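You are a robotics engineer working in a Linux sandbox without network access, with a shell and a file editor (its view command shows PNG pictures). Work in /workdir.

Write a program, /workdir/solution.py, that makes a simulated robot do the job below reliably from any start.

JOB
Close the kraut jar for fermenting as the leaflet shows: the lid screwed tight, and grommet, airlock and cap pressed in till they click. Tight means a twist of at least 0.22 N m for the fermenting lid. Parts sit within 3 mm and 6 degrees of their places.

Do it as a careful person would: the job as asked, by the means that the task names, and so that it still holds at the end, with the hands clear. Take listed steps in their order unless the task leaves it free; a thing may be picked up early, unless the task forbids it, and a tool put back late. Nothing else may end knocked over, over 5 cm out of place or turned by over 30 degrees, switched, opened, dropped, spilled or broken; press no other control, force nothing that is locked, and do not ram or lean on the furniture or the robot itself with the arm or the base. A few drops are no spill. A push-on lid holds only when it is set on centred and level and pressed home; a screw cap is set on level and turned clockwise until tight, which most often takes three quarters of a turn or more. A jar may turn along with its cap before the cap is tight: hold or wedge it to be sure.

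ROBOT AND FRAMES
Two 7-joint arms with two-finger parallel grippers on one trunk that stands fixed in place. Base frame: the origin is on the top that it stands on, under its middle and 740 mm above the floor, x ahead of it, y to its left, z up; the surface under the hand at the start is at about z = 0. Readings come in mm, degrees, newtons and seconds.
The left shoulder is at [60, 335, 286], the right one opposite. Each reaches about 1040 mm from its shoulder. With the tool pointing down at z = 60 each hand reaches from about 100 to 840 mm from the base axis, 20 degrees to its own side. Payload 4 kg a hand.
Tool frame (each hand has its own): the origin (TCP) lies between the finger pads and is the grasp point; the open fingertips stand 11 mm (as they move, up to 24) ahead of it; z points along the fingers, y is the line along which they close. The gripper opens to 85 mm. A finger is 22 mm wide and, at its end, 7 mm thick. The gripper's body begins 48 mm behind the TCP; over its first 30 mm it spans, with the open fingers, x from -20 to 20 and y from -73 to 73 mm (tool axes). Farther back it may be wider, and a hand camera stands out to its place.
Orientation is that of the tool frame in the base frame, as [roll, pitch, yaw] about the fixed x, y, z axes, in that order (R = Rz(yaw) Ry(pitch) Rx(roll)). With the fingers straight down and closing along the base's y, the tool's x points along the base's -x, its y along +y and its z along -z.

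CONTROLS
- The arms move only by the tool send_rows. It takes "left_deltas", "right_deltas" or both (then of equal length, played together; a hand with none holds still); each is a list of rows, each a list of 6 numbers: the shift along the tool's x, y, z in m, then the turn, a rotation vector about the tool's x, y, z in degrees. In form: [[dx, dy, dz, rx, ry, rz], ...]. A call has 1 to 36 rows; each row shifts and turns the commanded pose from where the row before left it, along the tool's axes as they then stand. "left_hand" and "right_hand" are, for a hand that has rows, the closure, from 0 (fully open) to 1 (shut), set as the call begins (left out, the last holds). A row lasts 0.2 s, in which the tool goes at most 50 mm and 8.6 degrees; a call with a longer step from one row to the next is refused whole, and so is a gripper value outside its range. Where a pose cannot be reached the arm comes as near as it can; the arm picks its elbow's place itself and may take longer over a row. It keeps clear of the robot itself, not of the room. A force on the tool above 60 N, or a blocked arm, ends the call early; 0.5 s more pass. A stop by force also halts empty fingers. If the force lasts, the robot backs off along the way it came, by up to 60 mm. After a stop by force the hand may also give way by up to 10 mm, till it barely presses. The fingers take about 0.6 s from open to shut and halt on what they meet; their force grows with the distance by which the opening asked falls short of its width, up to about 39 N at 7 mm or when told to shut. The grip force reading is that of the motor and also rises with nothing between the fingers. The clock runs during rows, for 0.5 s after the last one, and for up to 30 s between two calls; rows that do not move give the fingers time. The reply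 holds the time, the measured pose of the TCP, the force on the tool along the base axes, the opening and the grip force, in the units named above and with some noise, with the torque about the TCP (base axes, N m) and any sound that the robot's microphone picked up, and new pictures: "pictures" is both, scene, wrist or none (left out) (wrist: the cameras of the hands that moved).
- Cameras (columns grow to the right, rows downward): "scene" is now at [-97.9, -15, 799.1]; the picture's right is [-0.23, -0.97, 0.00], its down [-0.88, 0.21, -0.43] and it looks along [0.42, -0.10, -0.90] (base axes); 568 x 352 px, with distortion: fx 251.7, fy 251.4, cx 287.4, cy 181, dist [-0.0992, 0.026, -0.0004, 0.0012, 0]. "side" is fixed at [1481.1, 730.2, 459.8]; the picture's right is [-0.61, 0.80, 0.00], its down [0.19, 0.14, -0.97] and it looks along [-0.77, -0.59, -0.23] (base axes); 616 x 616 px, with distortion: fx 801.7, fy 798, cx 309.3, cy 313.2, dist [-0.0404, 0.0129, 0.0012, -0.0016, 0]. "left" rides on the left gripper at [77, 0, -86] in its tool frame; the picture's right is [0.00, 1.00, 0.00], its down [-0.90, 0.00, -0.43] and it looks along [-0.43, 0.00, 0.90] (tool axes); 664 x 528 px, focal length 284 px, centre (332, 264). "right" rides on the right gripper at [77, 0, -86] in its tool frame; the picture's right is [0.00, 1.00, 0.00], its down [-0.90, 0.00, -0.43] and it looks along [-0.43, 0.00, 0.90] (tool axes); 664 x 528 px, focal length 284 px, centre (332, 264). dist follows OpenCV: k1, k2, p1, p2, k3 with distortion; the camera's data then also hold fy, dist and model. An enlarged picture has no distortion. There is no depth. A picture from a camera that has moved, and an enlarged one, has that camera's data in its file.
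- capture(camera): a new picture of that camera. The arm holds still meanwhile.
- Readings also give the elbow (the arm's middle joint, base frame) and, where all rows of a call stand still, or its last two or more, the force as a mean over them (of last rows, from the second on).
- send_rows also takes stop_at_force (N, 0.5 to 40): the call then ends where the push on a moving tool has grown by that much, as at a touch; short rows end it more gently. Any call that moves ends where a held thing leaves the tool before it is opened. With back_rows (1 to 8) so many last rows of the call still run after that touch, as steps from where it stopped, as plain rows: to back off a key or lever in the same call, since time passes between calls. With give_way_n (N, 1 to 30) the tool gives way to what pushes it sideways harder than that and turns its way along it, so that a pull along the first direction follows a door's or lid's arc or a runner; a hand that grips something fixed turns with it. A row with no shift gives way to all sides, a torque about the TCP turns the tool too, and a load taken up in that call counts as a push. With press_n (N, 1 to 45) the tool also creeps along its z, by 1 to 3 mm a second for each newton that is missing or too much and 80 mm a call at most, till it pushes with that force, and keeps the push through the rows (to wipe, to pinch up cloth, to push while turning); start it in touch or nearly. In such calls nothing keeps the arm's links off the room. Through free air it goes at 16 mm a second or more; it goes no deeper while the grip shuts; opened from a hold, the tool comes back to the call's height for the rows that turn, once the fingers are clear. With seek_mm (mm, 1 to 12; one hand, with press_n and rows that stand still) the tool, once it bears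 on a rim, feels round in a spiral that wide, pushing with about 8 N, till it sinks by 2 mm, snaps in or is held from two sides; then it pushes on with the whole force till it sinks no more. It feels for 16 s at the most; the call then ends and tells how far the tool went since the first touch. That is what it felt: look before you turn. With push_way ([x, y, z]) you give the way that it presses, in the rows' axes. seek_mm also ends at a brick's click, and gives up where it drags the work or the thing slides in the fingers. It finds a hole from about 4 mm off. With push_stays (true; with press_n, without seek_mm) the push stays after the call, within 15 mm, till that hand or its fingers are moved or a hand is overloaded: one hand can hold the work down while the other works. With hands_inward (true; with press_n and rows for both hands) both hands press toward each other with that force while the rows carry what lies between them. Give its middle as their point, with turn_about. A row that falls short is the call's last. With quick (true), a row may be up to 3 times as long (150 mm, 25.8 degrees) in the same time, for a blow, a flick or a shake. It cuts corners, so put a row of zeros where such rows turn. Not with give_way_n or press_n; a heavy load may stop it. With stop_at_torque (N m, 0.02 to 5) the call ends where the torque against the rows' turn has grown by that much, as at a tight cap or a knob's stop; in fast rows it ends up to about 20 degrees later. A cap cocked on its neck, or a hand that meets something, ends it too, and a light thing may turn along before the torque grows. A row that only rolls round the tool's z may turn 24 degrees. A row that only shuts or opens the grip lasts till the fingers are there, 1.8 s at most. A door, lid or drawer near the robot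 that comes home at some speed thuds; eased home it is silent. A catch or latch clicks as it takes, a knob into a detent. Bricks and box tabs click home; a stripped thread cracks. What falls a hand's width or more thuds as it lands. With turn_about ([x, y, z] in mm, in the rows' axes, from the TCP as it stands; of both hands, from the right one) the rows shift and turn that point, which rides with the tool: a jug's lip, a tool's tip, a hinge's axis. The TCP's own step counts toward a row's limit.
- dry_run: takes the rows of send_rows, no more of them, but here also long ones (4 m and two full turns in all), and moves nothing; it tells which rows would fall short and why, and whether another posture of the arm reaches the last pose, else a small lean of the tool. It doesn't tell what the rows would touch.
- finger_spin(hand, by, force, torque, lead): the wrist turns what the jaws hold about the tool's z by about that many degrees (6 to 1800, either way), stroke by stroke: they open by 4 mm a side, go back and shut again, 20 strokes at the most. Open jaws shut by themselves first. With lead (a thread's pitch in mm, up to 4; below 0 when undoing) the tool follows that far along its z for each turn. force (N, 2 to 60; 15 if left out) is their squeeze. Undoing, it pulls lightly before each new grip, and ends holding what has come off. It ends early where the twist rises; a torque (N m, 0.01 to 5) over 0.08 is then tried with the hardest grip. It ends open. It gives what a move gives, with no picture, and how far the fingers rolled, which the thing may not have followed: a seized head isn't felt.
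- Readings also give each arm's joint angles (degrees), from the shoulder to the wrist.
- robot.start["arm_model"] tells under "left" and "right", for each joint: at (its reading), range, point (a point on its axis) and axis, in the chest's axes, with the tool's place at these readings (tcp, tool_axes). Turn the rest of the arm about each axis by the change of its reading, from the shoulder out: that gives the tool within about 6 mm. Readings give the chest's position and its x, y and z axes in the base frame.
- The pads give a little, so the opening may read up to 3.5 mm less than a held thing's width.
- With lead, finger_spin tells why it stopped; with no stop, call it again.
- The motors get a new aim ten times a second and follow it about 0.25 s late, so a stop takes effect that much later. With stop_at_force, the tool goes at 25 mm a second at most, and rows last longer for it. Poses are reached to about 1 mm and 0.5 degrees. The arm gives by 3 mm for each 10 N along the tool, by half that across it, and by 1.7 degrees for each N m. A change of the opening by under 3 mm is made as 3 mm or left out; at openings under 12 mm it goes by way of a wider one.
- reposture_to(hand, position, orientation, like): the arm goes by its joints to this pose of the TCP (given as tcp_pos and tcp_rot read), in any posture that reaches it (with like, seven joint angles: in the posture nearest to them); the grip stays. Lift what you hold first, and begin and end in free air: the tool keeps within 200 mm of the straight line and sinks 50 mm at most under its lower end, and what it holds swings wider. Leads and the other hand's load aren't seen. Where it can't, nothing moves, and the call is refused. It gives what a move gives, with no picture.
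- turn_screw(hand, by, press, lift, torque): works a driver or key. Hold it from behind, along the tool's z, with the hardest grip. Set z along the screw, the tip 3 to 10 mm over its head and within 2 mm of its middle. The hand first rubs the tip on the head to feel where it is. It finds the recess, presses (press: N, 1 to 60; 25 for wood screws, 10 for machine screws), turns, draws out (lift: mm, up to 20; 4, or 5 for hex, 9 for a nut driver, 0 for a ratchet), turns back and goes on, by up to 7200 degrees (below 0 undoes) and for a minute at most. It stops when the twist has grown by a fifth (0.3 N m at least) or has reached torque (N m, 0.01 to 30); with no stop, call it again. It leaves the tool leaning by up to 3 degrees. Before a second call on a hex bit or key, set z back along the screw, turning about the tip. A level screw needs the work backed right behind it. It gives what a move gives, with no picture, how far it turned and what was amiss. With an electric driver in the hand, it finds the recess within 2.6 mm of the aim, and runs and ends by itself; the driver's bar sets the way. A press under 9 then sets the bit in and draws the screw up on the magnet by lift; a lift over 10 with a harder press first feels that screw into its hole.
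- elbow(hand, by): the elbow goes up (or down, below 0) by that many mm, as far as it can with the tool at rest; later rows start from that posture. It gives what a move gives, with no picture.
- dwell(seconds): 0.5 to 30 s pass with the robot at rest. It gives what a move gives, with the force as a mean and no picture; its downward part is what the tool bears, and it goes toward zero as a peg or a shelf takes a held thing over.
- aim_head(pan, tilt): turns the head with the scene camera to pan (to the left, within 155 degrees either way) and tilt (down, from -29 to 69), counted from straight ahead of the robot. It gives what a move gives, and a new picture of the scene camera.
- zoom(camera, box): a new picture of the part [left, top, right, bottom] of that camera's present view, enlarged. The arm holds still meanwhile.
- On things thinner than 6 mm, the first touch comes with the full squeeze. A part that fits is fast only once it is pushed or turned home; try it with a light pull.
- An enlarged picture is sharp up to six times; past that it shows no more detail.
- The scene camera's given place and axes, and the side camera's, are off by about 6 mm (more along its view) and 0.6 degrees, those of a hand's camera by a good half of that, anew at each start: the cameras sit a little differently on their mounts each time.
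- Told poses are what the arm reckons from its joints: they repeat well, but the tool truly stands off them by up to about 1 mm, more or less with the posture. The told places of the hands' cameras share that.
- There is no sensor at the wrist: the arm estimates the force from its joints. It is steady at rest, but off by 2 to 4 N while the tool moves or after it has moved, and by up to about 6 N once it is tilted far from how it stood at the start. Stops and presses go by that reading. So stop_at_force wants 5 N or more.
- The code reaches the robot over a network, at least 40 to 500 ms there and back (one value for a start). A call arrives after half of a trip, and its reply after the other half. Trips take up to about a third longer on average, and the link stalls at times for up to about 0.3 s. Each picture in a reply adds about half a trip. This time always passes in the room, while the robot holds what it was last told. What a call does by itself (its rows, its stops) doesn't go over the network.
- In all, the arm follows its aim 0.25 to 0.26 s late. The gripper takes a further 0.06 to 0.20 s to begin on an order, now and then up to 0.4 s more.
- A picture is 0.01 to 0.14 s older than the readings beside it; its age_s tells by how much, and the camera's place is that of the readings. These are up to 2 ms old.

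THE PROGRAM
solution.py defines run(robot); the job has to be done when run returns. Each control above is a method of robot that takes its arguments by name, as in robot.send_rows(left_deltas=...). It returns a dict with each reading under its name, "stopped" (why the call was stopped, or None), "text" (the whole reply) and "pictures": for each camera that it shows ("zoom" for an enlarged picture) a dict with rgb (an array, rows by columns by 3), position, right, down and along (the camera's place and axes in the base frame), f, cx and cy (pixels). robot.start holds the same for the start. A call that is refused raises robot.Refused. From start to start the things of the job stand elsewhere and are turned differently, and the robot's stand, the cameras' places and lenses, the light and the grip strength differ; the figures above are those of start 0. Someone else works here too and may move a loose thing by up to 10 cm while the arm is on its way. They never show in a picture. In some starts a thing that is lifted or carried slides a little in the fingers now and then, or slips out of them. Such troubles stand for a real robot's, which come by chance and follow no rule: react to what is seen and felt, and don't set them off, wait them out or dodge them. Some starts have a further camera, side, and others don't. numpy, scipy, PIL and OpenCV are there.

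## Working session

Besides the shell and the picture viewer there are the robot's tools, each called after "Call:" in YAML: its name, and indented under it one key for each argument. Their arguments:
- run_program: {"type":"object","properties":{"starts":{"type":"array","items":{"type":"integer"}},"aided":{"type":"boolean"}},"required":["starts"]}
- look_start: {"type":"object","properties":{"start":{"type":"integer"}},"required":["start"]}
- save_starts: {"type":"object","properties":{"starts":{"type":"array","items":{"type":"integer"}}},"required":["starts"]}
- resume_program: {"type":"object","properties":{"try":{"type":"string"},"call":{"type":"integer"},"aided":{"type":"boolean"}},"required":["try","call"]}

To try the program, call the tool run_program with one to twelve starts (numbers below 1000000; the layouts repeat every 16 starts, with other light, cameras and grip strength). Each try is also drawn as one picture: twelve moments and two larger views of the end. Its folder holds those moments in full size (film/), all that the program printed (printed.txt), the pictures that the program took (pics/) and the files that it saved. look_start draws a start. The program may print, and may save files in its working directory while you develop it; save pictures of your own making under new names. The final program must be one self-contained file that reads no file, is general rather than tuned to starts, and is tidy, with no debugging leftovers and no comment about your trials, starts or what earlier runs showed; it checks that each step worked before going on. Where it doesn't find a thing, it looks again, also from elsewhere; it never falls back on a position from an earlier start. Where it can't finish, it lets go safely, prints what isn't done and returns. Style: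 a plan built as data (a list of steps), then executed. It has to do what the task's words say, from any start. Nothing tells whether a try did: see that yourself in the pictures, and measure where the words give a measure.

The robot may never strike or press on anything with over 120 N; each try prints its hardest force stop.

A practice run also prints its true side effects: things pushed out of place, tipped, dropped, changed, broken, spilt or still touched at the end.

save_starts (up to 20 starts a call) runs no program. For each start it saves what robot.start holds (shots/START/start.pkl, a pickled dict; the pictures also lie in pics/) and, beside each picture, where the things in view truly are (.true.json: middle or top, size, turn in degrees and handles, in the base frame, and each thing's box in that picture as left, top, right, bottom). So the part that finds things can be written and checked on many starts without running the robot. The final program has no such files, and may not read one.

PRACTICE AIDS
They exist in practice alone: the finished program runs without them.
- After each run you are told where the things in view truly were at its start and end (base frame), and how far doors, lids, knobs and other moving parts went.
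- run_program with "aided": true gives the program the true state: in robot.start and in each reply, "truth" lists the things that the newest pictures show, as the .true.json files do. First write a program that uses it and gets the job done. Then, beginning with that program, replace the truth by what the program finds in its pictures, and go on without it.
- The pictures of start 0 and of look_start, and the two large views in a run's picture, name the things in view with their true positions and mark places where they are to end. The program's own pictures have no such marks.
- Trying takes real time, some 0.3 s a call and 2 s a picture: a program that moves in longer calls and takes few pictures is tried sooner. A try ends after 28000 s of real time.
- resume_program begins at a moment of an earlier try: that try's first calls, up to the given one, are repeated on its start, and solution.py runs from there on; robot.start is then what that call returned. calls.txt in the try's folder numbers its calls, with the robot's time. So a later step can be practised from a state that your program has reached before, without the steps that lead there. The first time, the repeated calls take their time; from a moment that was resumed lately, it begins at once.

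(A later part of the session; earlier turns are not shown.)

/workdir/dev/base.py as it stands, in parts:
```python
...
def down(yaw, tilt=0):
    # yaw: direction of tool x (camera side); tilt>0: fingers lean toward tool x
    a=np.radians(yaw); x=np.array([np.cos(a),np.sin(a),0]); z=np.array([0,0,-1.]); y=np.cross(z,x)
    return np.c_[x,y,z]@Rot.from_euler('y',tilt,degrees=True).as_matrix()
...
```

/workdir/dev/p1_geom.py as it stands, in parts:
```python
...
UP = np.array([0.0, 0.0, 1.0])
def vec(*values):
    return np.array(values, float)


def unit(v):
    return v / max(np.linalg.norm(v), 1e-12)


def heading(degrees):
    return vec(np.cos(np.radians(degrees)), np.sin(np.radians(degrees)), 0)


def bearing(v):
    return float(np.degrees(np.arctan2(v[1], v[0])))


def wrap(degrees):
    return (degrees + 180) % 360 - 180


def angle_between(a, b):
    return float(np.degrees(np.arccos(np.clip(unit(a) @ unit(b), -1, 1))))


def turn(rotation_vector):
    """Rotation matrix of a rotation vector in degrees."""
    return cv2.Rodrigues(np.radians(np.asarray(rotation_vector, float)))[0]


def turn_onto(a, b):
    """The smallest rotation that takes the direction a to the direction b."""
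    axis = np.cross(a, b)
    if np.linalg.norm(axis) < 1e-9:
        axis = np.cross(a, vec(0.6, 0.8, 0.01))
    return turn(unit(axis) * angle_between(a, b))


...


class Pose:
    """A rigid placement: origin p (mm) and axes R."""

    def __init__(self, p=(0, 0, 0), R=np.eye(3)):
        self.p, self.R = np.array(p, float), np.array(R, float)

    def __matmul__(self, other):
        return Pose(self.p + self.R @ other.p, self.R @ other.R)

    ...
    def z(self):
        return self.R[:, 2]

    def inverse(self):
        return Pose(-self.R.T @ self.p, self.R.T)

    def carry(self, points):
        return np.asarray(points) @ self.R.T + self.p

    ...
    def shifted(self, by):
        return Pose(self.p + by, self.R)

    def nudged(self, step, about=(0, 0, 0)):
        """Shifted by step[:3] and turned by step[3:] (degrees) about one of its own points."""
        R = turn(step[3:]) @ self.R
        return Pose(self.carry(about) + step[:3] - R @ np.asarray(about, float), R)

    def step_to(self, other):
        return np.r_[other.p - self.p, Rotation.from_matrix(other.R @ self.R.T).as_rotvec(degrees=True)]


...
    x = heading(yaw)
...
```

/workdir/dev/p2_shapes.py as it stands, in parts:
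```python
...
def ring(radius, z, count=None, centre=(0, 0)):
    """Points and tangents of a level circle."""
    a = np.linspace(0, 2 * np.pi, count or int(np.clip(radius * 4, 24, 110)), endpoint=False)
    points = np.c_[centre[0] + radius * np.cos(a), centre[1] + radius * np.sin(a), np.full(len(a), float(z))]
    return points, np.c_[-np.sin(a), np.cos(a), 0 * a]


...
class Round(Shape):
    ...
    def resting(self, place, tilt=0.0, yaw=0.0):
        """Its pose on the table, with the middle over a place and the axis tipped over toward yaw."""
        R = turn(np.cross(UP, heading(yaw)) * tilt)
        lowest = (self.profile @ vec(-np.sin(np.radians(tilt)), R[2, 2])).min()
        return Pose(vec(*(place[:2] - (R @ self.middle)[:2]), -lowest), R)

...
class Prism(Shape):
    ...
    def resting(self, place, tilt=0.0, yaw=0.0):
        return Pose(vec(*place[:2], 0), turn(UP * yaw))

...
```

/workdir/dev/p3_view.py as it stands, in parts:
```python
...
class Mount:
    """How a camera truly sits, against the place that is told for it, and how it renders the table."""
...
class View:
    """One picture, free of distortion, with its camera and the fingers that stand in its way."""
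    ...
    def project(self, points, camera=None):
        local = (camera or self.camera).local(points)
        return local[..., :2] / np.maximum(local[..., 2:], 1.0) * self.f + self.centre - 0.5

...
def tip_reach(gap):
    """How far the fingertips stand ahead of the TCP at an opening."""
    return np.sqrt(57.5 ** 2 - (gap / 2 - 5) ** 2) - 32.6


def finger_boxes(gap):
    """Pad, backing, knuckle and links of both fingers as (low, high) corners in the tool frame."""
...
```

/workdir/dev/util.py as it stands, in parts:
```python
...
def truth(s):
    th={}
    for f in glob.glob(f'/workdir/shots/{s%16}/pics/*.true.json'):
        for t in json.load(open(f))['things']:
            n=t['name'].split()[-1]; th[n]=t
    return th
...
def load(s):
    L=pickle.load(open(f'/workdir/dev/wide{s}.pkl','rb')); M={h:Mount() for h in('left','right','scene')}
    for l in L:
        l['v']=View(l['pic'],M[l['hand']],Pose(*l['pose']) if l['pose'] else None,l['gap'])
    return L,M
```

View /tmp/m.png

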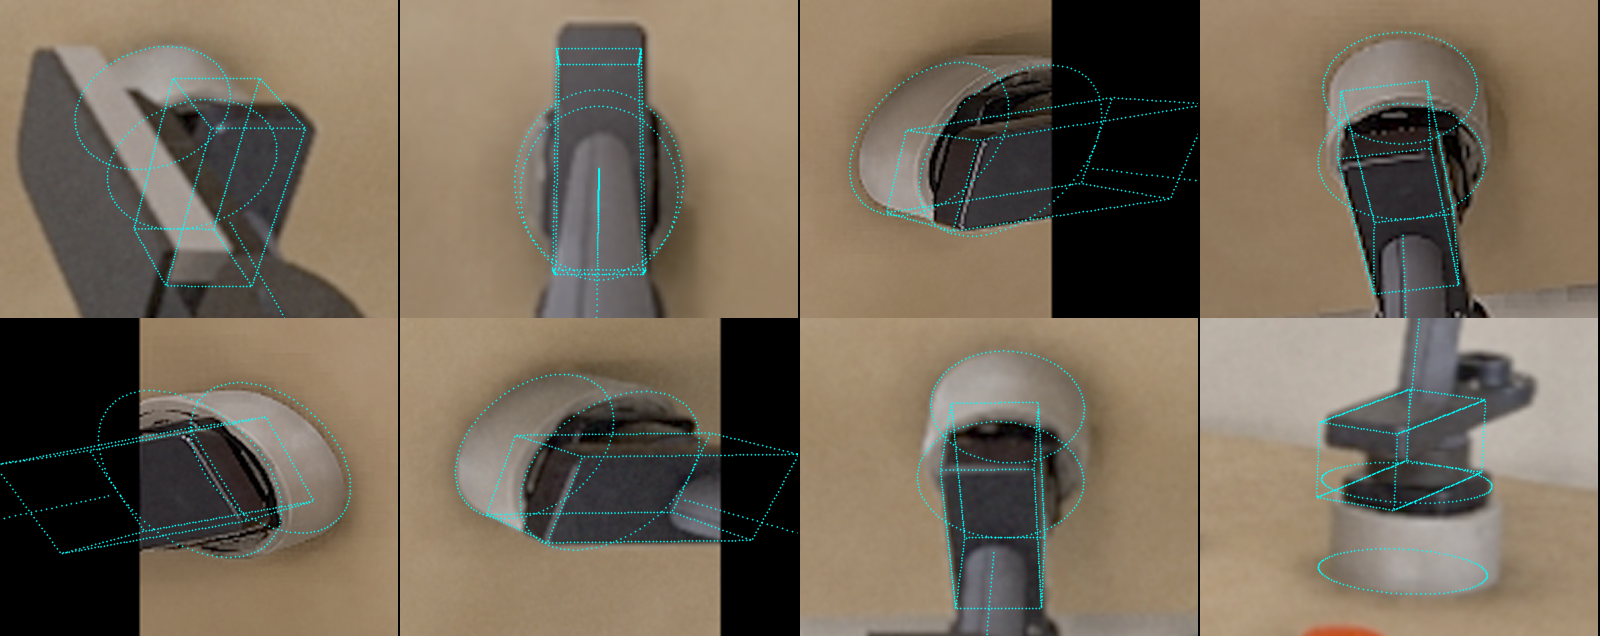

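```bash
cd /workdir/dev
python3 - <<'E'
s=open('p1_geom.py').read()
s=s.replace('''class Pose:''','''def roll_pitch_yaw(R):
    yaw = bearing(R[:, 0])
    rest = turn(-UP * yaw) @ R
    return [bearing((rest[1, 1], -rest[1, 2])), bearing((rest[0, 0], -rest[2, 0])), yaw]


class Pose:''')
a=s.index('def hand_axes')
s=s[:a]+'''def hand_axes(yaw, lean=0.0):
    """Tool axes with the fingers down, the camera toward yaw and the wrist leaning over to the camera's side."""
    x = heading(yaw)
    return turn(np.cross(UP, x) * lean) @ np.c_[x, np.cross(-UP, x), -UP]


'''
open('p1_geom.py','w').write(s)
E
cat > p5_arm.py <<'E'


# ----------------------------------------------------------------------------- the arms

class Setback(Exception):
    """Something did not work out, and the step has to be taken up again."""


class Chain:
    """The joints of one arm: where its links stand at given angles, and which angles reach a pose."""

    def __init__(self, model, chest):
        self.at, self.limits = np.array(model["at"]), np.array(model["range"])
        self.points = chest.carry(model["point"])
        self.axes = np.array([chest.R @ unit(np.array(axis)) for axis in model["axis"]])
        self.tool = chest @ Pose(model["tcp"], np.array(model["tool_axes"]).T)
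        points, axes, tools = self.place(np.zeros((1, 7)))
        self.signs = np.sign([axes[0, joint, 1 if joint % 2 else 2] for joint in range(7)])
        self.upright_tool = tools[0].R
        self.shoulder = vec(*points[0, 0, :2], points[0, 1, 2])
        self.upper, self.fore, self.hand = np.diff(np.r_[points[0, 1::2, 2], tools[0].p[2]])

    def place(self, postures):
        """For each posture: a point and the axis of every joint, and the tool's pose."""
        R, shift = np.tile(np.eye(3), (len(postures), 1, 1)), np.zeros((len(postures), 3))
        points, axes = [], []
        for point, axis, change in zip(self.points, self.axes, (np.asarray(postures) - self.at).T):
            points.append(R @ point + shift)
            axes.append(R @ axis)
            R = R @ Rotation.from_rotvec(np.outer(change, axis), degrees=True).as_matrix()
            shift = points[-1] - R @ point
        return np.stack(points, 1), np.stack(axes, 1), [Pose(*frame) @ self.tool for frame in zip(shift, R)]

    def margin(self, posture):
        return float(np.minimum(posture - self.limits[:, 0], self.limits[:, 1] - posture).min())

    def solve(self, tool, swivel=0.0, like=np.zeros(7)):
        """Elbow-up angles for a tool pose, or None; swivel turns the upper arm out of the wrist's direction."""
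        wrist = tool.p - tool.z * self.hand - self.shoulder
        first = wrap(bearing(wrist) + swivel)
        out = wrist @ heading(first)
        cosine = (wrist @ wrist + self.upper ** 2 - self.fore ** 2) / (2 * self.upper * np.hypot(out, wrist[2]))
        if abs(cosine) > 1:
            return None
        second = bearing((wrist[2], out)) - np.degrees(np.arccos(cosine))
        R = turn(UP * first) @ turn((0, second, 0))
        fore = R.T @ wrist - UP * self.upper
        third, fourth = bearing(fore), angle_between(UP, fore)
        rest = (R @ turn(UP * third) @ turn((0, fourth, 0))).T @ tool.R @ self.upright_tool.T
        fifth, sixth, seventh = bearing(rest[:, 2]), angle_between(UP, rest[:, 2]), bearing(rest[2] * [-1, 1, 0])
        postures = [wrap(vec(first, second, third, fourth, fifth + flip, sixth * side, seventh + flip)) * self.signs
                    for flip, side in ((0, 1), (180, -1))]
        return min((q for q in postures if self.margin(q) > 4), key=lambda q: np.abs(q - like).sum(), default=None)

    def swivel(self, posture):
        wrist = self.place([posture])[0][0, 5] - self.shoulder
        return wrap(posture[0] * self.signs[0] - bearing(wrist))


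class Link:
    """The robot, with its newest readings and the sounds heard so far."""

    def __init__(self, robot):
        self.robot, self.readings, self.sounds = robot, dict(robot.start), []

    def call(self, control, **arguments):
        reply = getattr(self.robot, control)(**arguments)
        self.readings.update(reply)
        self.sounds.append(str(reply.get("heard", "")))
        return reply

    def heard(self, sound, since):
        return any(sound in noise for noise in self.sounds[since:])


class Arm:
    """One arm with its gripper and camera. aim is the pose last commanded; held is the part's pose in the tool frame."""

    STILL = [0.0] * 6
    GIVE = 0.6

    def __init__(self, link, side):
        self.link, self.side, self.mount = link, side, Mount()
        chest = Pose(link.readings["chest position"], np.array(link.readings["chest axes"]).T)
        self.chain = Chain(link.readings["arm_model"][side], chest)
        self.aim, self.part, self.held = self.pose, None, None

    def reading(self, name):
        return np.array(self.link.readings[f"{self.side}_{name}"], float)

    @property
    def pose(self):
        return Pose(self.reading("tcp_pos"), Rotation.from_euler("xyz", self.reading("tcp_rot"), degrees=True).as_matrix())

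    @property
    def posture(self):
        return self.reading("joint angles")

    @property
    def gap(self):
        return float(self.reading("finger_gap"))

    def still_holds(self):
        grip = self.part.grip
        squeezing = self.reading("grip_force") > 2
        return bool(squeezing and (grip.squeeze_to or grip.width) * 0.4 < self.gap < grip.width + 15)

    def outcome(self, reply):
        """Why a call ended early, if it did. A lost part is a setback."""
        stopped = reply["stopped"]
        if stopped:
            self.aim = self.pose
        if self.part is not None and not self.still_holds():
            part, self.part = self.part, None
            raise Setback(f"the {part.name} left the fingers")
        return stopped

    def send(self, rows, **options):
        return self.outcome(self.link.call("send_rows", **{f"{self.side}_deltas": rows}, **options))

    def rows_to(self, target, pace):
        step = self.aim.step_to(target)
        count = int(max(1, np.ceil(np.linalg.norm(step[:3]) / pace), np.ceil(np.linalg.norm(step[3:]) / 6)))
        frames = [self.aim.nudged(step * row / count).R for row in range(count)]
        return [np.r_[R.T @ step[:3] / 1000 / count, R.T @ step[3:] / count].tolist() for R in frames]

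    def move(self, target, pace=30.0, stop_at_force=None):
        """Go straight to a pose. With stop_at_force, tell whether a touch ended the way."""
        options = {"stop_at_force": stop_at_force} if stop_at_force else {}
        for _ in range(8):
            rows, rest = self.rows_to(target, pace), self.aim.step_to(target)
            self.aim = self.aim.nudged(rest * min(1, 36 / len(rows)))
            stopped = self.send(rows[:36], **options)
            if stopped and stop_at_force and "as was asked" in stopped:
                return True
            if stopped and "left the tool" not in stopped:
                raise Setback(f"the {self.side} arm was {stopped}")
            if not stopped and len(rows) <= 36:
                return False
        raise Setback(f"the {self.side} arm does not get on")

    def swing(self, tool, posture):
        """Go by the joints to a pose in free air."""
        reply = self.link.call("reposture_to", hand=self.side, position=tool.p.tolist(),
                               orientation=roll_pitch_yaw(tool.R), like=posture.tolist())
        self.aim = tool
        stopped = self.outcome(reply)
        if stopped and "left the tool" not in stopped:
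            raise Setback(f"the {self.side} arm was {stopped}")

    def open_to(self, gap):
        self.send([self.STILL], **{f"{self.side}_hand": float(np.clip(1 - gap / 85, 0, 1))})

    def let_go(self):
        part, self.part = self.part, None
        self.open_to(max(self.gap, part.grip.width) + 10)

    def press(self, force, rows=5, **options):
        """Push straight down with a force, which stays on until the next move."""
        self.send([self.STILL] * rows, press_n=force, push_way=(-UP @ self.aim.R).tolist(), **options)
        self.aim = Pose(self.pose.p - UP * self.GIVE * force, self.aim.R)

    def look(self):
        picture = self.link.call("capture", camera=self.side)["pictures"][self.side]
        self.last_view = View(picture, self.mount, self.pose, self.gap)
        return self.last_view

    def look_closely(self, point, radius):
        """An enlarged picture of what lies within a radius of a point."""
        wide, camera = self.last_view, self.pose @ self.last_view.tool.inverse() @ self.last_view.camera
        half = np.minimum(max(45, radius * wide.f / camera.local(point)[2]) / wide.size[1], 0.5) * wide.size
        middle = np.clip(wide.project(point, camera), half, wide.size - half)
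        box = np.r_[middle - half, middle + half].round().astype(int).tolist()
        return View(self.link.call("zoom", camera=self.side, box=box)["pictures"]["zoom"], self.mount, self.pose, self.gap)
E
cat > p6_room.py <<'E'


# ----------------------------------------------------------------------------- room to move

class Solid:
    """A box, or with one number for its plan a cylinder, between two heights of a frame."""

    def __init__(self, frame, plan, low, high):
        self.frame = frame @ Pose(UP * (low + high) / 2)
        self.half = np.r_[plan, (high - low) / 2]

    @classmethod
    def rod(cls, a, b, radius):
        return cls(Pose(a, turn_onto(UP, b - a)), radius, -0.7 * radius, np.linalg.norm(b - a) + 0.7 * radius)

    def distance(self, points):
        local = np.abs(self.frame.local(points))
        if len(self.half) == 2:
            local = np.c_[np.hypot(local[:, 0], local[:, 1]), local[:, 2]]
        over = local - self.half
        return np.linalg.norm(np.maximum(over, 0), axis=1) + np.minimum(over.max(1), 0)


def solids_of(thing, pose):
    shape = thing.shape
    if thing is JAR:
        return [Solid(pose, (65, 65), 0, 29), Solid(pose, (48, 48), 0, 108), Solid(pose, 42, 0, 135)]
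    if thing is LEAFLET:
        sheet = pose @ Pose(R=turn_onto(UP, vec(0, shape.depth, shape.height)))
        behind = pose @ Pose((0, 300, 0))
        return [Solid(sheet @ Pose((0, 50, 0)), (shape.radius + 12, 62), 0, np.hypot(shape.depth, shape.height) + 12),
                Solid(behind, (shape.radius + 60, 105), 0, 1500)]
    if isinstance(shape, Prism):
        return [Solid(pose, shape.offsets[:2], 0, shape.height)]
    return [Solid(pose, r, z, z_next + 1) for (r, z), (r_next, z_next) in zip(shape.profile, shape.profile[1:])
            if r == r_next > 0 and z_next > z]


HEAD_POLE = [Solid(Pose(), 53, 0, 60), Solid(Pose((-30, 0, 0)), (100, 29), 0, 105),
             Solid.rod(vec(0, 0, 100), vec(-90, 0, 780), 30), Solid(Pose((-110, 0, 0)), 100, 700, 900)]
CAMERA_BOXES = np.array([[(40, -15, -120), (99, 15, -83)], [(-45, -46, -165), (81, 46, -135)],
                         [(-56, -25, -122), (40, 25, -81)]])


def hand_cloud(gap, part=None, held=None):
    """Points (x, y, z, radius) that stand for a gripper and what it holds, in the tool frame."""
    pieces = []
    for low, high in np.concatenate([finger_boxes(gap), CAMERA_BOXES]):
        slim = low[2] > -35 and high[2] > 0
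        counts = np.ceil((high - low) / (9 if slim else 21)).astype(int) + 1
        grid = np.stack(np.meshgrid(*map(np.linspace, low, high, counts)), -1).reshape(-1, 3)
        pieces.append(np.c_[grid, np.full(len(grid), 0 if slim else 4)])
    if part is not None:
        rims = held.carry(np.vstack([ring(r, z, 16)[0] for r, z in part.shape.profile]))
        pieces.append(np.c_[rims, np.zeros(len(rims))])
    return np.vstack(pieces)


@dataclass
class Reach:
    """A checked way for an arm to a tool pose: straight in from the hover pose."""

    arm: Arm
    tool: Pose
    hover: Pose
    posture: np.ndarray
    cost: float


class Room:
    """Where everything is, and the ways for the arms through it."""

    def __init__(self, arms):
        self.arms, self.where, self.stack = arms, {}, [JAR]
        self.marks = [arm.chain.shoulder[:2] for arm in arms]

    def parking(self, arm):
        """The pose in which an arm waits: high, ahead of its shoulder, with the elbow straight up."""
        shoulder = arm.chain.shoulder
        tool = Pose((shoulder[0] + 240, shoulder[1] - 40 * np.sign(shoulder[1]), 400), hand_axes(0))
        return tool, arm.chain.solve(tool)

    def note(self, thing, pose):
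        self.where[thing] = pose
        corners = pose.carry(thing.shape.faces[0]) if thing is LEAFLET else [pose.p]
        self.marks += [corner[:2] for corner in corners]

    def beyond_known(self, points):
        """How far points lie outside the part of the table that things were seen on, where walls may stand."""
        hull = cv2.convexHull(np.array(self.marks + [(0, 0)], np.float32))[:, 0].astype(float)
        normals = (np.roll(hull, -1, 0) - hull)[:, ::-1] * [1, -1]
        normals /= np.linalg.norm(normals, axis=1, keepdims=True)
        return (points[:, :2] @ normals.T - (normals * hull).sum(1)).max(1)

    def solids(self, arm, skip=()):
        """All that the arm has to keep off while the other arm is parked."""
        solids = HEAD_POLE + [s for thing, pose in self.where.items() if thing not in skip for s in solids_of(thing, pose)]
        for other in self.arms:
            solids.append(Solid(Pose(other.chain.shoulder * [1, 1, 0]), 52, 0, other.chain.shoulder[2]))
            if other is not arm:
                tool, posture = self.parking(other)
                joints = [*other.chain.place([posture])[0][0, 1::2], tool.p - 100 * tool.z]
                solids += [Solid.rod(a, b, 70) for a, b in zip(joints, joints[1:])] + [Solid(tool, 110, -170, 30)]
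        return solids

    def leeway(self, arm, postures, cloud, solids, tools=None):
        """Over some postures: the least distance to a solid, the least height, the most beyond the known table."""
        joints, _, reckoned = arm.chain.place(postures)
        tools = tools or reckoned
        shoulder, elbow, wrist = joints[:, 1], joints[:, 3], joints[:, 5]
        flange = np.array([tool.p - 145 * tool.z for tool in tools])
        links = np.vstack([a + share * (b - a) for a, b, start in ((shoulder, elbow, 0.45), (elbow, wrist, 0), (wrist, flange, 0))
                           for share in np.linspace(start, 1, 6)])
        points = np.vstack([links] + [tool.carry(cloud[:, :3]) for tool in tools])
        radii = np.r_[np.repeat([58, 54, 46], 6 * len(tools)), np.tile(cloud[:, 3], len(tools))]
        clear = min((solid.distance(points) - radii).min() for solid in solids)
        return clear, (points[:, 2] - radii).min(), (self.beyond_known(points) + radii).max()

    def reach(self, arm, tool, hover, cloud, solids, least=3.0):
        """The way from a hover pose to a tool pose with its cost, or None where it is out of reach or blocked."""
        tools = [hover.nudged(hover.step_to(tool) * share) for share in (0, 0.4, 0.7, 1)]
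        best = None
        for swivel in (0, 20, -20, 40, -40):
            if best is not None and best.cost < 0.25 * abs(swivel) + 10:
                break
            postures = [arm.chain.solve(hover, swivel)]
            for pose in tools[1:]:
                postures.append(None if postures[-1] is None else arm.chain.solve(pose, swivel, postures[-1]))
            if postures[-1] is None or np.abs(np.diff(postures, axis=0)).max() > 30:
                continue
            clear, height, beyond = self.leeway(arm, postures, cloud, solids, tools)
            margin, bent = min(map(arm.chain.margin, postures)), min(abs(q[3]) for q in postures)
            if clear >= least and height > -0.5 and beyond < 260 and bent > 14:
                cost = (max(0, 30 - clear) + 0.6 * max(0, 25 - margin) + 0.5 * max(0, 45 - bent) + 0.25 * abs(swivel)
                        + 0.15 * max(0, beyond - 60) + 0.02 * abs(postures[0][6]))
                if best is None or cost < best.cost:
                    best = Reach(arm, tool, hover, postures[0], cost)
            elif clear < least - 25 and swivel == 0 and self.hand_blocked(tools, cloud, solids, least):
                break
        return best

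    @staticmethod
    def hand_blocked(tools, cloud, solids, least):
        points = np.vstack([tool.carry(cloud[:, :3]) for tool in tools])
        return any(solid.distance(points).min() < least for solid in solids)

    def stopovers(self, arm, ends):
        """Postures that a route may pass: its ends raised and drawn in, and high ones with the fingers down."""
        chain, found = arm.chain, []
        for posture, tool in zip(ends, chain.place(ends)[2]):
            inward = unit((chain.shoulder - tool.p) * [1, 1, 0])
            for rise, back in ((60, 0), (150, 0), (260, 0), (60, 80), (150, 150), (100, -100)):
                found.append(chain.solve(tool.shifted(UP * rise + inward * back), chain.swivel(posture), posture))
            for way in (-inward, heading(-25 * np.sign(chain.shoulder[1]))):
                for distance in (320, 500):
                    high = chain.solve(Pose(chain.shoulder * [1, 1, 0] + way * distance + UP * 390, hand_axes(bearing(way))))
                    found.append(np.r_[high[:6], posture[6]])
        return [posture for posture in found if posture is not None]

    def route(self, arm, goal, cloud, barred=()):
        """Postures that lead to the goal by straight lines in the joints, clear of everything; None if there are none."""
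        solids = self.solids(arm)
        ends = [arm.posture, goal]
        nodes = ends + self.stopovers(arm, ends)
        at_ends = np.array([self.leeway(arm, [end], cloud, solids) for end in ends])

        def free(a, b):
            if any(np.abs(nodes[a] - one).max() < 3 and np.abs(nodes[b] - other).max() < 3 for one, other in barred):
                return False
            touched = at_ends[[end for end in (0, 1) if end in (a, b)]]
            count = int((np.abs(nodes[b] - nodes[a]) / (4, 4, 4, 4, 6, 6, 12)).max()) + 2
            clear, height, beyond = self.leeway(arm, np.linspace(nodes[a], nodes[b], count), cloud, solids)
            return (clear >= min([30, *touched[:, 0] - 3]) and height >= min([50, *touched[:, 1] - 3])
                    and beyond <= max(130, *at_ends[:, 2]) + 25)

        queue, done = [(0.0, [0])], set()
        while queue:
            _, way = heapq.heappop(queue)
            if way[-1] in done or (len(way) > 1 and not free(*way[-2:])):
                continue
            if way[-1] == 1:
                return [nodes[index] for index in way[1:]]
            done.add(way[-1])
            for onward in set(range(len(nodes))) - done:
                longer = way + [onward]
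                hops = np.abs(np.diff([nodes[index] for index in longer + [1]], axis=0))
                heapq.heappush(queue, (hops.max(1).sum() + 0.2 * hops.sum() + 25 * len(longer), longer))
        return None


# ----------------------------------------------------------------------------- ways to take and to put a part

YAWS = range(0, 360, 15)
HOVER = 85.0


def stands(pose):
    return pose.z[2] > 0.9


def opening_for(part):
    return part.grip.width + 18


def grasps(part, pose, lean):
    """Tool poses that take a part where it rests, with the wrist leaning by that much."""
    grip = part.grip
    point = pose.carry(UP * grip.level)
    depth = grip.bite if stands(pose) else min(12.0, point[2] - 3.5)
    bite = (depth - 11 * abs(np.sin(np.radians(lean)))) / np.cos(np.radians(lean))
    for yaw in YAWS if stands(pose) else bearing(pose.z) + vec(0, 180):
        R = hand_axes(yaw, lean)
        for beside in {grip.beside, -grip.beside}:
            yield Pose(point + R[:, 1] * beside - R[:, 2] * (tip_reach(grip.width) - bite), R)


def ways_to_take(room, part, leans):
    """All checked reaches for a part, the best first."""
    pose, cloud, found = room.where[part], hand_cloud(opening_for(part)), []
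    skip = [part] + (room.stack if pose.p[2] > 60 else [])
    for arm in room.arms:
        solids = room.solids(arm, skip)
        for lean in leans:
            for tool in grasps(part, pose, lean):
                reach = room.reach(arm, tool, tool.shifted(-HOVER * tool.z), cloud, solids)
                if reach is not None:
                    sight = np.linspace(reach.hover.carry((77, 0, -86)), pose.carry(part.shape.middle), 20)
                    reach.cost += max(0, 25 - min(solid.distance(sight).min() for solid in solids))
                    reach.cost += 0.15 * abs(lean) + 0.015 * np.abs(reach.posture - arm.posture).sum()
                    found.append(reach)
    return sorted(found, key=lambda reach: reach.cost)


def way_to_put(room, arm, part, held, goal, rise, yaws=YAWS):
    """The best reach that brings a held part down to a goal pose, which may be turned about the upright."""
    upright_hand = (goal @ held.inverse()).z[2] < -0.95
    solids = room.solids(arm, [part] + (room.stack if upright_hand and goal.p[2] > 60 else []))
    cloud, found = hand_cloud(part.grip.width + 10), []
    for yaw in yaws:
        tool = goal.nudged(np.r_[0, 0, 0, UP * yaw], part.shape.middle) @ held.inverse()
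        found.append(room.reach(arm, tool, tool.shifted(UP * rise), cloud, solids))
    return min(filter(None, found), key=lambda reach: reach.cost + 0.01 * np.abs(reach.posture - arm.posture).sum(),
               default=None)


def free_places(room, arm, part):
    """Open places on the table that are easy to reach, the best first."""
    places = np.mgrid[150:700:25, -300:301:25, 15:16].reshape(3, -1).T.astype(float)
    solids = room.solids(arm, [part])
    space = np.min([solid.distance(places) for solid in solids], 0) - part.shape.radius
    costs = (np.maximum(0, 90 - space) + np.maximum(0, 180 - np.linalg.norm(places - room.where[JAR].p, axis=1))
             + sum(0.3 * np.maximum(0, np.abs(np.linalg.norm((places - a.chain.shoulder)[:, :2], axis=1) - 450) - 80)
                   * (1 if a is arm else 0.3) for a in room.arms))
    usable = (space > 25) & (room.beyond_known(places) < -10)
    return places[usable][np.argsort(costs[usable])] * [1, 1, 0]
E
cat > hdr.py <<'E'
exec('\n'.join(open(f'/workdir/dev/{f}.py').read() for f in 'p0_head p1_geom p2_shapes p2b_parts p3_view p4_find p5_arm p6_room draw mont util'.split()))
SHAPES={t.name:t.shape for t in ON_TABLE+(JAR,)}
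E
cat > t7.py <<'E'
exec(open('/workdir/dev/hdr.py').read())
class Fake:
    def __init__(s,n): s.start=pickle.load(open(f'/workdir/shots/{n}/start.pkl','rb'))
HOME=dict(plate=85,weight=116,seal=126,lid=122,grommet=150,cup=150,bell=200,cap=210.5)
CUPYAW={0:-50,1:-178,2:32,3:32,4:-134,7:176,9:-6}
rng=np.random.default_rng(0)
def setq(arm,q): arm.link.readings[arm.side+'_joint angles']=q
for s in map(int,sys.argv[1:]):
    link=Link(Fake(s)); arms=[Arm(link,h) for h in('right','left')]; room=Room(arms); T=truth(s)
    for th in ON_TABLE+(JAR,):
        t=T[th.name]; room.note(th,th.shape.resting(np.array(t['centre']),th.tilts[0],CUPYAW.get(s,rng.uniform(0,360)) if th is CUP else t['yaw']))
    if 'leaflet' in T: t=T['leaflet']; room.note(LEAFLET,Pose([*t['centre'][:2],0],turn([0,0,t['yaw']]))@Pose((0,-95,0)))
    out=[]
    for a in arms:
        q=room.parking(a)[1]; out.append('%s start %s'%(a.side,np.round(room.leeway(a,np.linspace(a.posture,q,12),hand_cloud(85),room.solids(a))))); setq(a,q)
    print('==',s,*out)
    J=room.where[JAR].p
    for th in (PLATE,WEIGHT,SEAL,LID,GROMMET,CUP,BELL,CAP):
        t0=time.time(); pose=room.where[th]; W=ways_to_take(room,th,(0,) if th is not CUP else (0,20,-20,40,-40)); note=''; best=None
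        if th is CUP: W=[w for w in W if (w.tool.inverse()@pose).z[2]<.1]
        for w in W[:1 if th is not CUP else 9]:
            held=w.tool.inverse()@pose; p=way_to_put(room,w.arm,th,held,Pose(J+UP*HOME[th.name]),60)
            if p and (best is None or w.cost+p.cost<best[0].cost+best[1].cost): best=(w,p,held)
        if best is None:
            note='RELOC'; W=ways_to_take(room,th,(0,-15,15,-30,30,-45,45,-60))
            if not W: print('  ',th.name,'NO WAY'); continue
            w=W[0]; held=w.tool.inverse()@pose; pl=free_places(room,w.arm,th)[0]; note+=str(pl); best=(w,way_to_put(room,w.arm,th,held,th.shape.resting(pl,th.tilts[0]),80),held)
        w,p,held=best; a=w.arm; t1=time.time()
        r1=room.route(a,w.posture,hand_cloud(opening_for(th))); setq(a,w.posture); del room.where[th]
        r2=p and room.route(a,p.posture,hand_cloud(th.grip.width,th,held)); 
        if p: setq(a,p.posture)
        room.where[th]=Pose(J+UP*dict(HOME,weight=89,bell=185)[th.name]); room.stack.append(th)
        r3=room.route(a,room.parking(a)[1],hand_cloud(85)); setq(a,room.parking(a)[1])
        if w.cost>22 or not p or p.cost>15 or note or th is CUP or not(r1 and r2 and r3): print('   %-8s %-5s take %.0f lean %.0f put %s'%(th.name,a.side,w.cost,angle_between(-UP,w.tool.z),p and '%.0f'%p.cost),'hops',[r and len(r) for r in(r1,r2,r3)],'%.1f+%.1fs'%(t1-t0,time.time()-t1),note,p.posture.round() if p and th is CUP else '')
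E
python3 t7.py 0 1 2 3 4 5 6 7 > /tmp/o1 & python3 t7.py 8 9 10 11 12 13 14 15 > /tmp/o2; wait; cat /tmp/o1 /tmp/o2
```

```text
== 0 right start [  1. 310. 129.] left start [126. 350. 129.]
   cup      left  take 3 lean 0 put 13 hops [1, None, None] 1.8+6.9s  [ 88.  51.   0. 107. -98. -93.  22.]
   bell     right take 33 lean 0 put 0 hops [2, 2, 1] 1.7+0.5s  
== 1 right start [123. 357. 129.] left start [129. 371. 147.]
   cup NO WAY
   bell     right take 16 lean 15 put 1 hops [1, 2, 2] 6.5+0.9s RELOC[325. 125.   0.] 
== 2 right start [116. 287. 129.] left start [124. 344. 129.]
   weight   right take 9 lean 45 put 11 hops [1, 2, 1] 5.6+0.6s RELOC[225.   0.   0.] 
   cup      right take 14 lean 0 put 13 hops [1, 2, 2] 0.4+1.3s  [ 81.  48.  -0. 120.  72.  94.  11.]
   bell     right take 15 lean 45 put 1 hops [2, 1, 2] 8.2+1.0s RELOC[350.  75.   0.] 
== 3 right start [120. 280. 129.] left start [109. 276. 129.]
   lid      left  take 8 lean 45 put 0 hops [1, 1, 1] 4.2+0.1s RELOC[200. 125.   0.] 
   cup      right take 8 lean 20 put 14 hops [1, 2, 3] 1.2+2.8s  [  5.  37.  -0. 107. 123. -89. -31.]
   bell     right take 8 lean 45 put 19 hops [1, 3, 2] 5.1+1.6s RELOC[175.  50.   0.] 
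== 4 right start [ 10. 267. 129.] left start [127. 342. 143.]
   lid      right take 7 lean 30 put 2 hops [1, 2, 1] 1.1+0.4s RELOC[275. 125.   0.] 
   cup      right take 23 lean 0 put 14 hops [1, 3, 2] 0.4+1.5s  [  77.   51.   -0.  109. -105.  -96.   20.]
== 5 right start [ 44. 272. 129.] left start [123. 358. 149.]
   weight   left  take 23 lean 0 put 0 hops [1, 2, 1] 1.1+0.2s  
   grommet  left  take 18 lean 15 put 3 hops [3, 1, 1] 4.9+0.9s RELOC[275.  75.   0.] 
   cup      right take 28 lean 40 put 13 hops [2, 3, 1] 0.8+2.2s  [ 11.  35.   0.  87. -48.  82. -55.]
== 6 right start [ 37. 324. 129.] left start [129. 356. 129.]
   lid      right take 7 lean 30 put 2 hops [2, 2, 1] 1.2+0.9s RELOC[275. 150.   0.] 
   cup      left  take 5 lean 0 put 12 hops [1, None, 2] 0.8+5.3s  [ 81.  49.   0. 117. -89. -90.  14.]
== 7 right start [ 85. 342. 129.] left start [129. 350. 129.]
   weight   right take 27 lean 0 put 0 hops [2, 2, 1] 1.3+0.4s  
   lid      right take 29 lean 0 put 0 hops [1, 1, 1] 0.3+0.1s  
   cup      left  take 16 lean 0 put 12 hops [1, 2, 2] 0.9+0.4s  [ 81.  49.   0. 115.  88.  91.  16.]
   bell     left  take 29 lean 0 put 0 hops [2, 2, 1] 1.4+0.8s  
== 8 right start [ 97. 280. 129.] left start [122. 302. 173.]
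   cup      left  take 4 lean 0 put 12 hops [1, 2, 2] 1.9+0.4s  [ 89.  50.   0. 113.  87.  91.  17.]
   bell     left  take 24 lean 0 put 0 hops [1, 2, 1] 1.4+0.2s  
   cap      left  take 30 lean 0 put 0 hops [1, 2, 1] 1.6+0.3s  
== 9 right start [ 34. 316. 129.] left start [109. 308. 246.]
   lid      right take 8 lean 30 put 0 hops [2, 1, 1] 1.0+0.2s RELOC[200. 200.   0.] 
   grommet  right take 27 lean 15 put 2 hops [1, 2, 1] 5.2+0.5s RELOC[300. 150.   0.] 
   cup      right take 14 lean 0 put 13 hops [1, 1, 2] 1.8+0.4s  [  80.   51.    0.  108. -100.  -94.   21.]
   bell     left  take 5 lean 15 put 3 hops [2, 2, 1] 4.9+0.5s RELOC[375. 175.   0.] 
   cap      left  take 9 lean 30 put 6 hops [2, 2, 1] 5.0+0.6s RELOC[375. 175.   0.] 
== 10 right start [129. 357. 129.] left start [125. 351. 129.]
   plate    right take 6 lean 15 put 0 hops [1, 3, 2] 2.1+1.8s RELOC[150. 175.   0.] 
   cup      left  take 5 lean 0 put 12 hops [1, 2, 2] 1.9+1.3s  [ 81.  50.   0. 111. -95. -92.  19.]
== 11 right start [ 64. 284. 129.] left start [122. 316. 129.]
   cup      left  take 5 lean 0 put 12 hops [1, 2, 2] 2.0+0.6s  [ 81.  48.   0. 120. -87. -89.  12.]
== 12 right start [ 63. 284. 129.] left start [123. 312. 129.]
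   cup      right take 10 lean 40 put 15 hops [1, 2, 1] 2.0+0.3s  [ 11.  32.  -0.  92. -50.  77. 124.]
   bell     right take 5 lean 15 put 2 hops [2, 1, 1] 5.1+0.3s RELOC[175.  50.   0.] 
== 13 right start [ 91. 342. 129.] left start [124. 314. 141.]
   weight   left  take 24 lean 0 put 0 hops [1, 2, 1] 1.2+0.3s  
   cup      right take 24 lean 0 put 12 hops [2, 2, 2] 0.6+0.8s  [ 80.  50.  -0. 113.  84.  92.  17.]
   cap      right take 5 lean 15 put 0 hops [2, 1, 2] 5.2+0.4s RELOC[250. 100.   0.] 
== 14 right start [ 65. 339. 129.] left start [129. 369. 129.]
   lid      right take 7 lean 15 put 0 hops [1, 1, 2] 1.3+0.2s RELOC[275. 150.   0.] 
   grommet  right take 45 lean 30 put 2 hops [1, 2, 1] 5.2+0.6s RELOC[325. 125.   0.] 
   cup      right take 12 lean 0 put 13 hops [1, 2, 2] 0.6+0.9s  [ 86.  49.   0. 118.  73.  94.  13.]
   cap      left  take 14 lean 15 put 0 hops [None, None, 1] 6.2+3.7s RELOC[375. 125.   0.] 
== 15 right start [118. 278. 129.] left start [126. 306. 130.]
   grommet  right take 6 lean 30 put 1 hops [1, 2, 1] 4.8+0.6s RELOC[275. 125.   0.] 
   cup      left  take 6 lean 0 put 12 hops [1, None, None] 1.2+5.8s  [ 89.  51.   0. 109. -96. -92.  20.]
   bell     left  take 32 lean 15 put 0 hops [1, 2, 1] 7.3+0.2s RELOC[375. 125.   0.] 
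```

```bash
cd /workdir; ls; ls dev; wc -l dev/p*.py
```

```text
dev
pics
runs
shots
solution.py
start0
base.py
cal01.pkl
draw.py
e1.py
e2.py
e3.py
e4.py
e4h.py
e5.py
hdr.py
log_jar0.pkl
log_parts0.pkl
mont.py
p0_head.py
p1_geom.py
p2_shapes.py
p2b_parts.py
p3_view.py
p4_find.py
p5_arm.py
p6_room.py
show.py
t1.py
t2.py
t3.py
t4.py
t5.py
t6.py
t7.py
util.py
wide0.pkl
wide1.pkl
wide18.pkl
wide20.pkl
wide35.pkl
wide9.pkl
   16 dev/p0_head.py
   88 dev/p1_geom.py
  128 dev/p2_shapes.py
   54 dev/p2b_parts.py
  249 dev/p3_view.py
  184 dev/p4_find.py
  174 dev/p5_arm.py
  255 dev/p6_room.py
 1148 total
```

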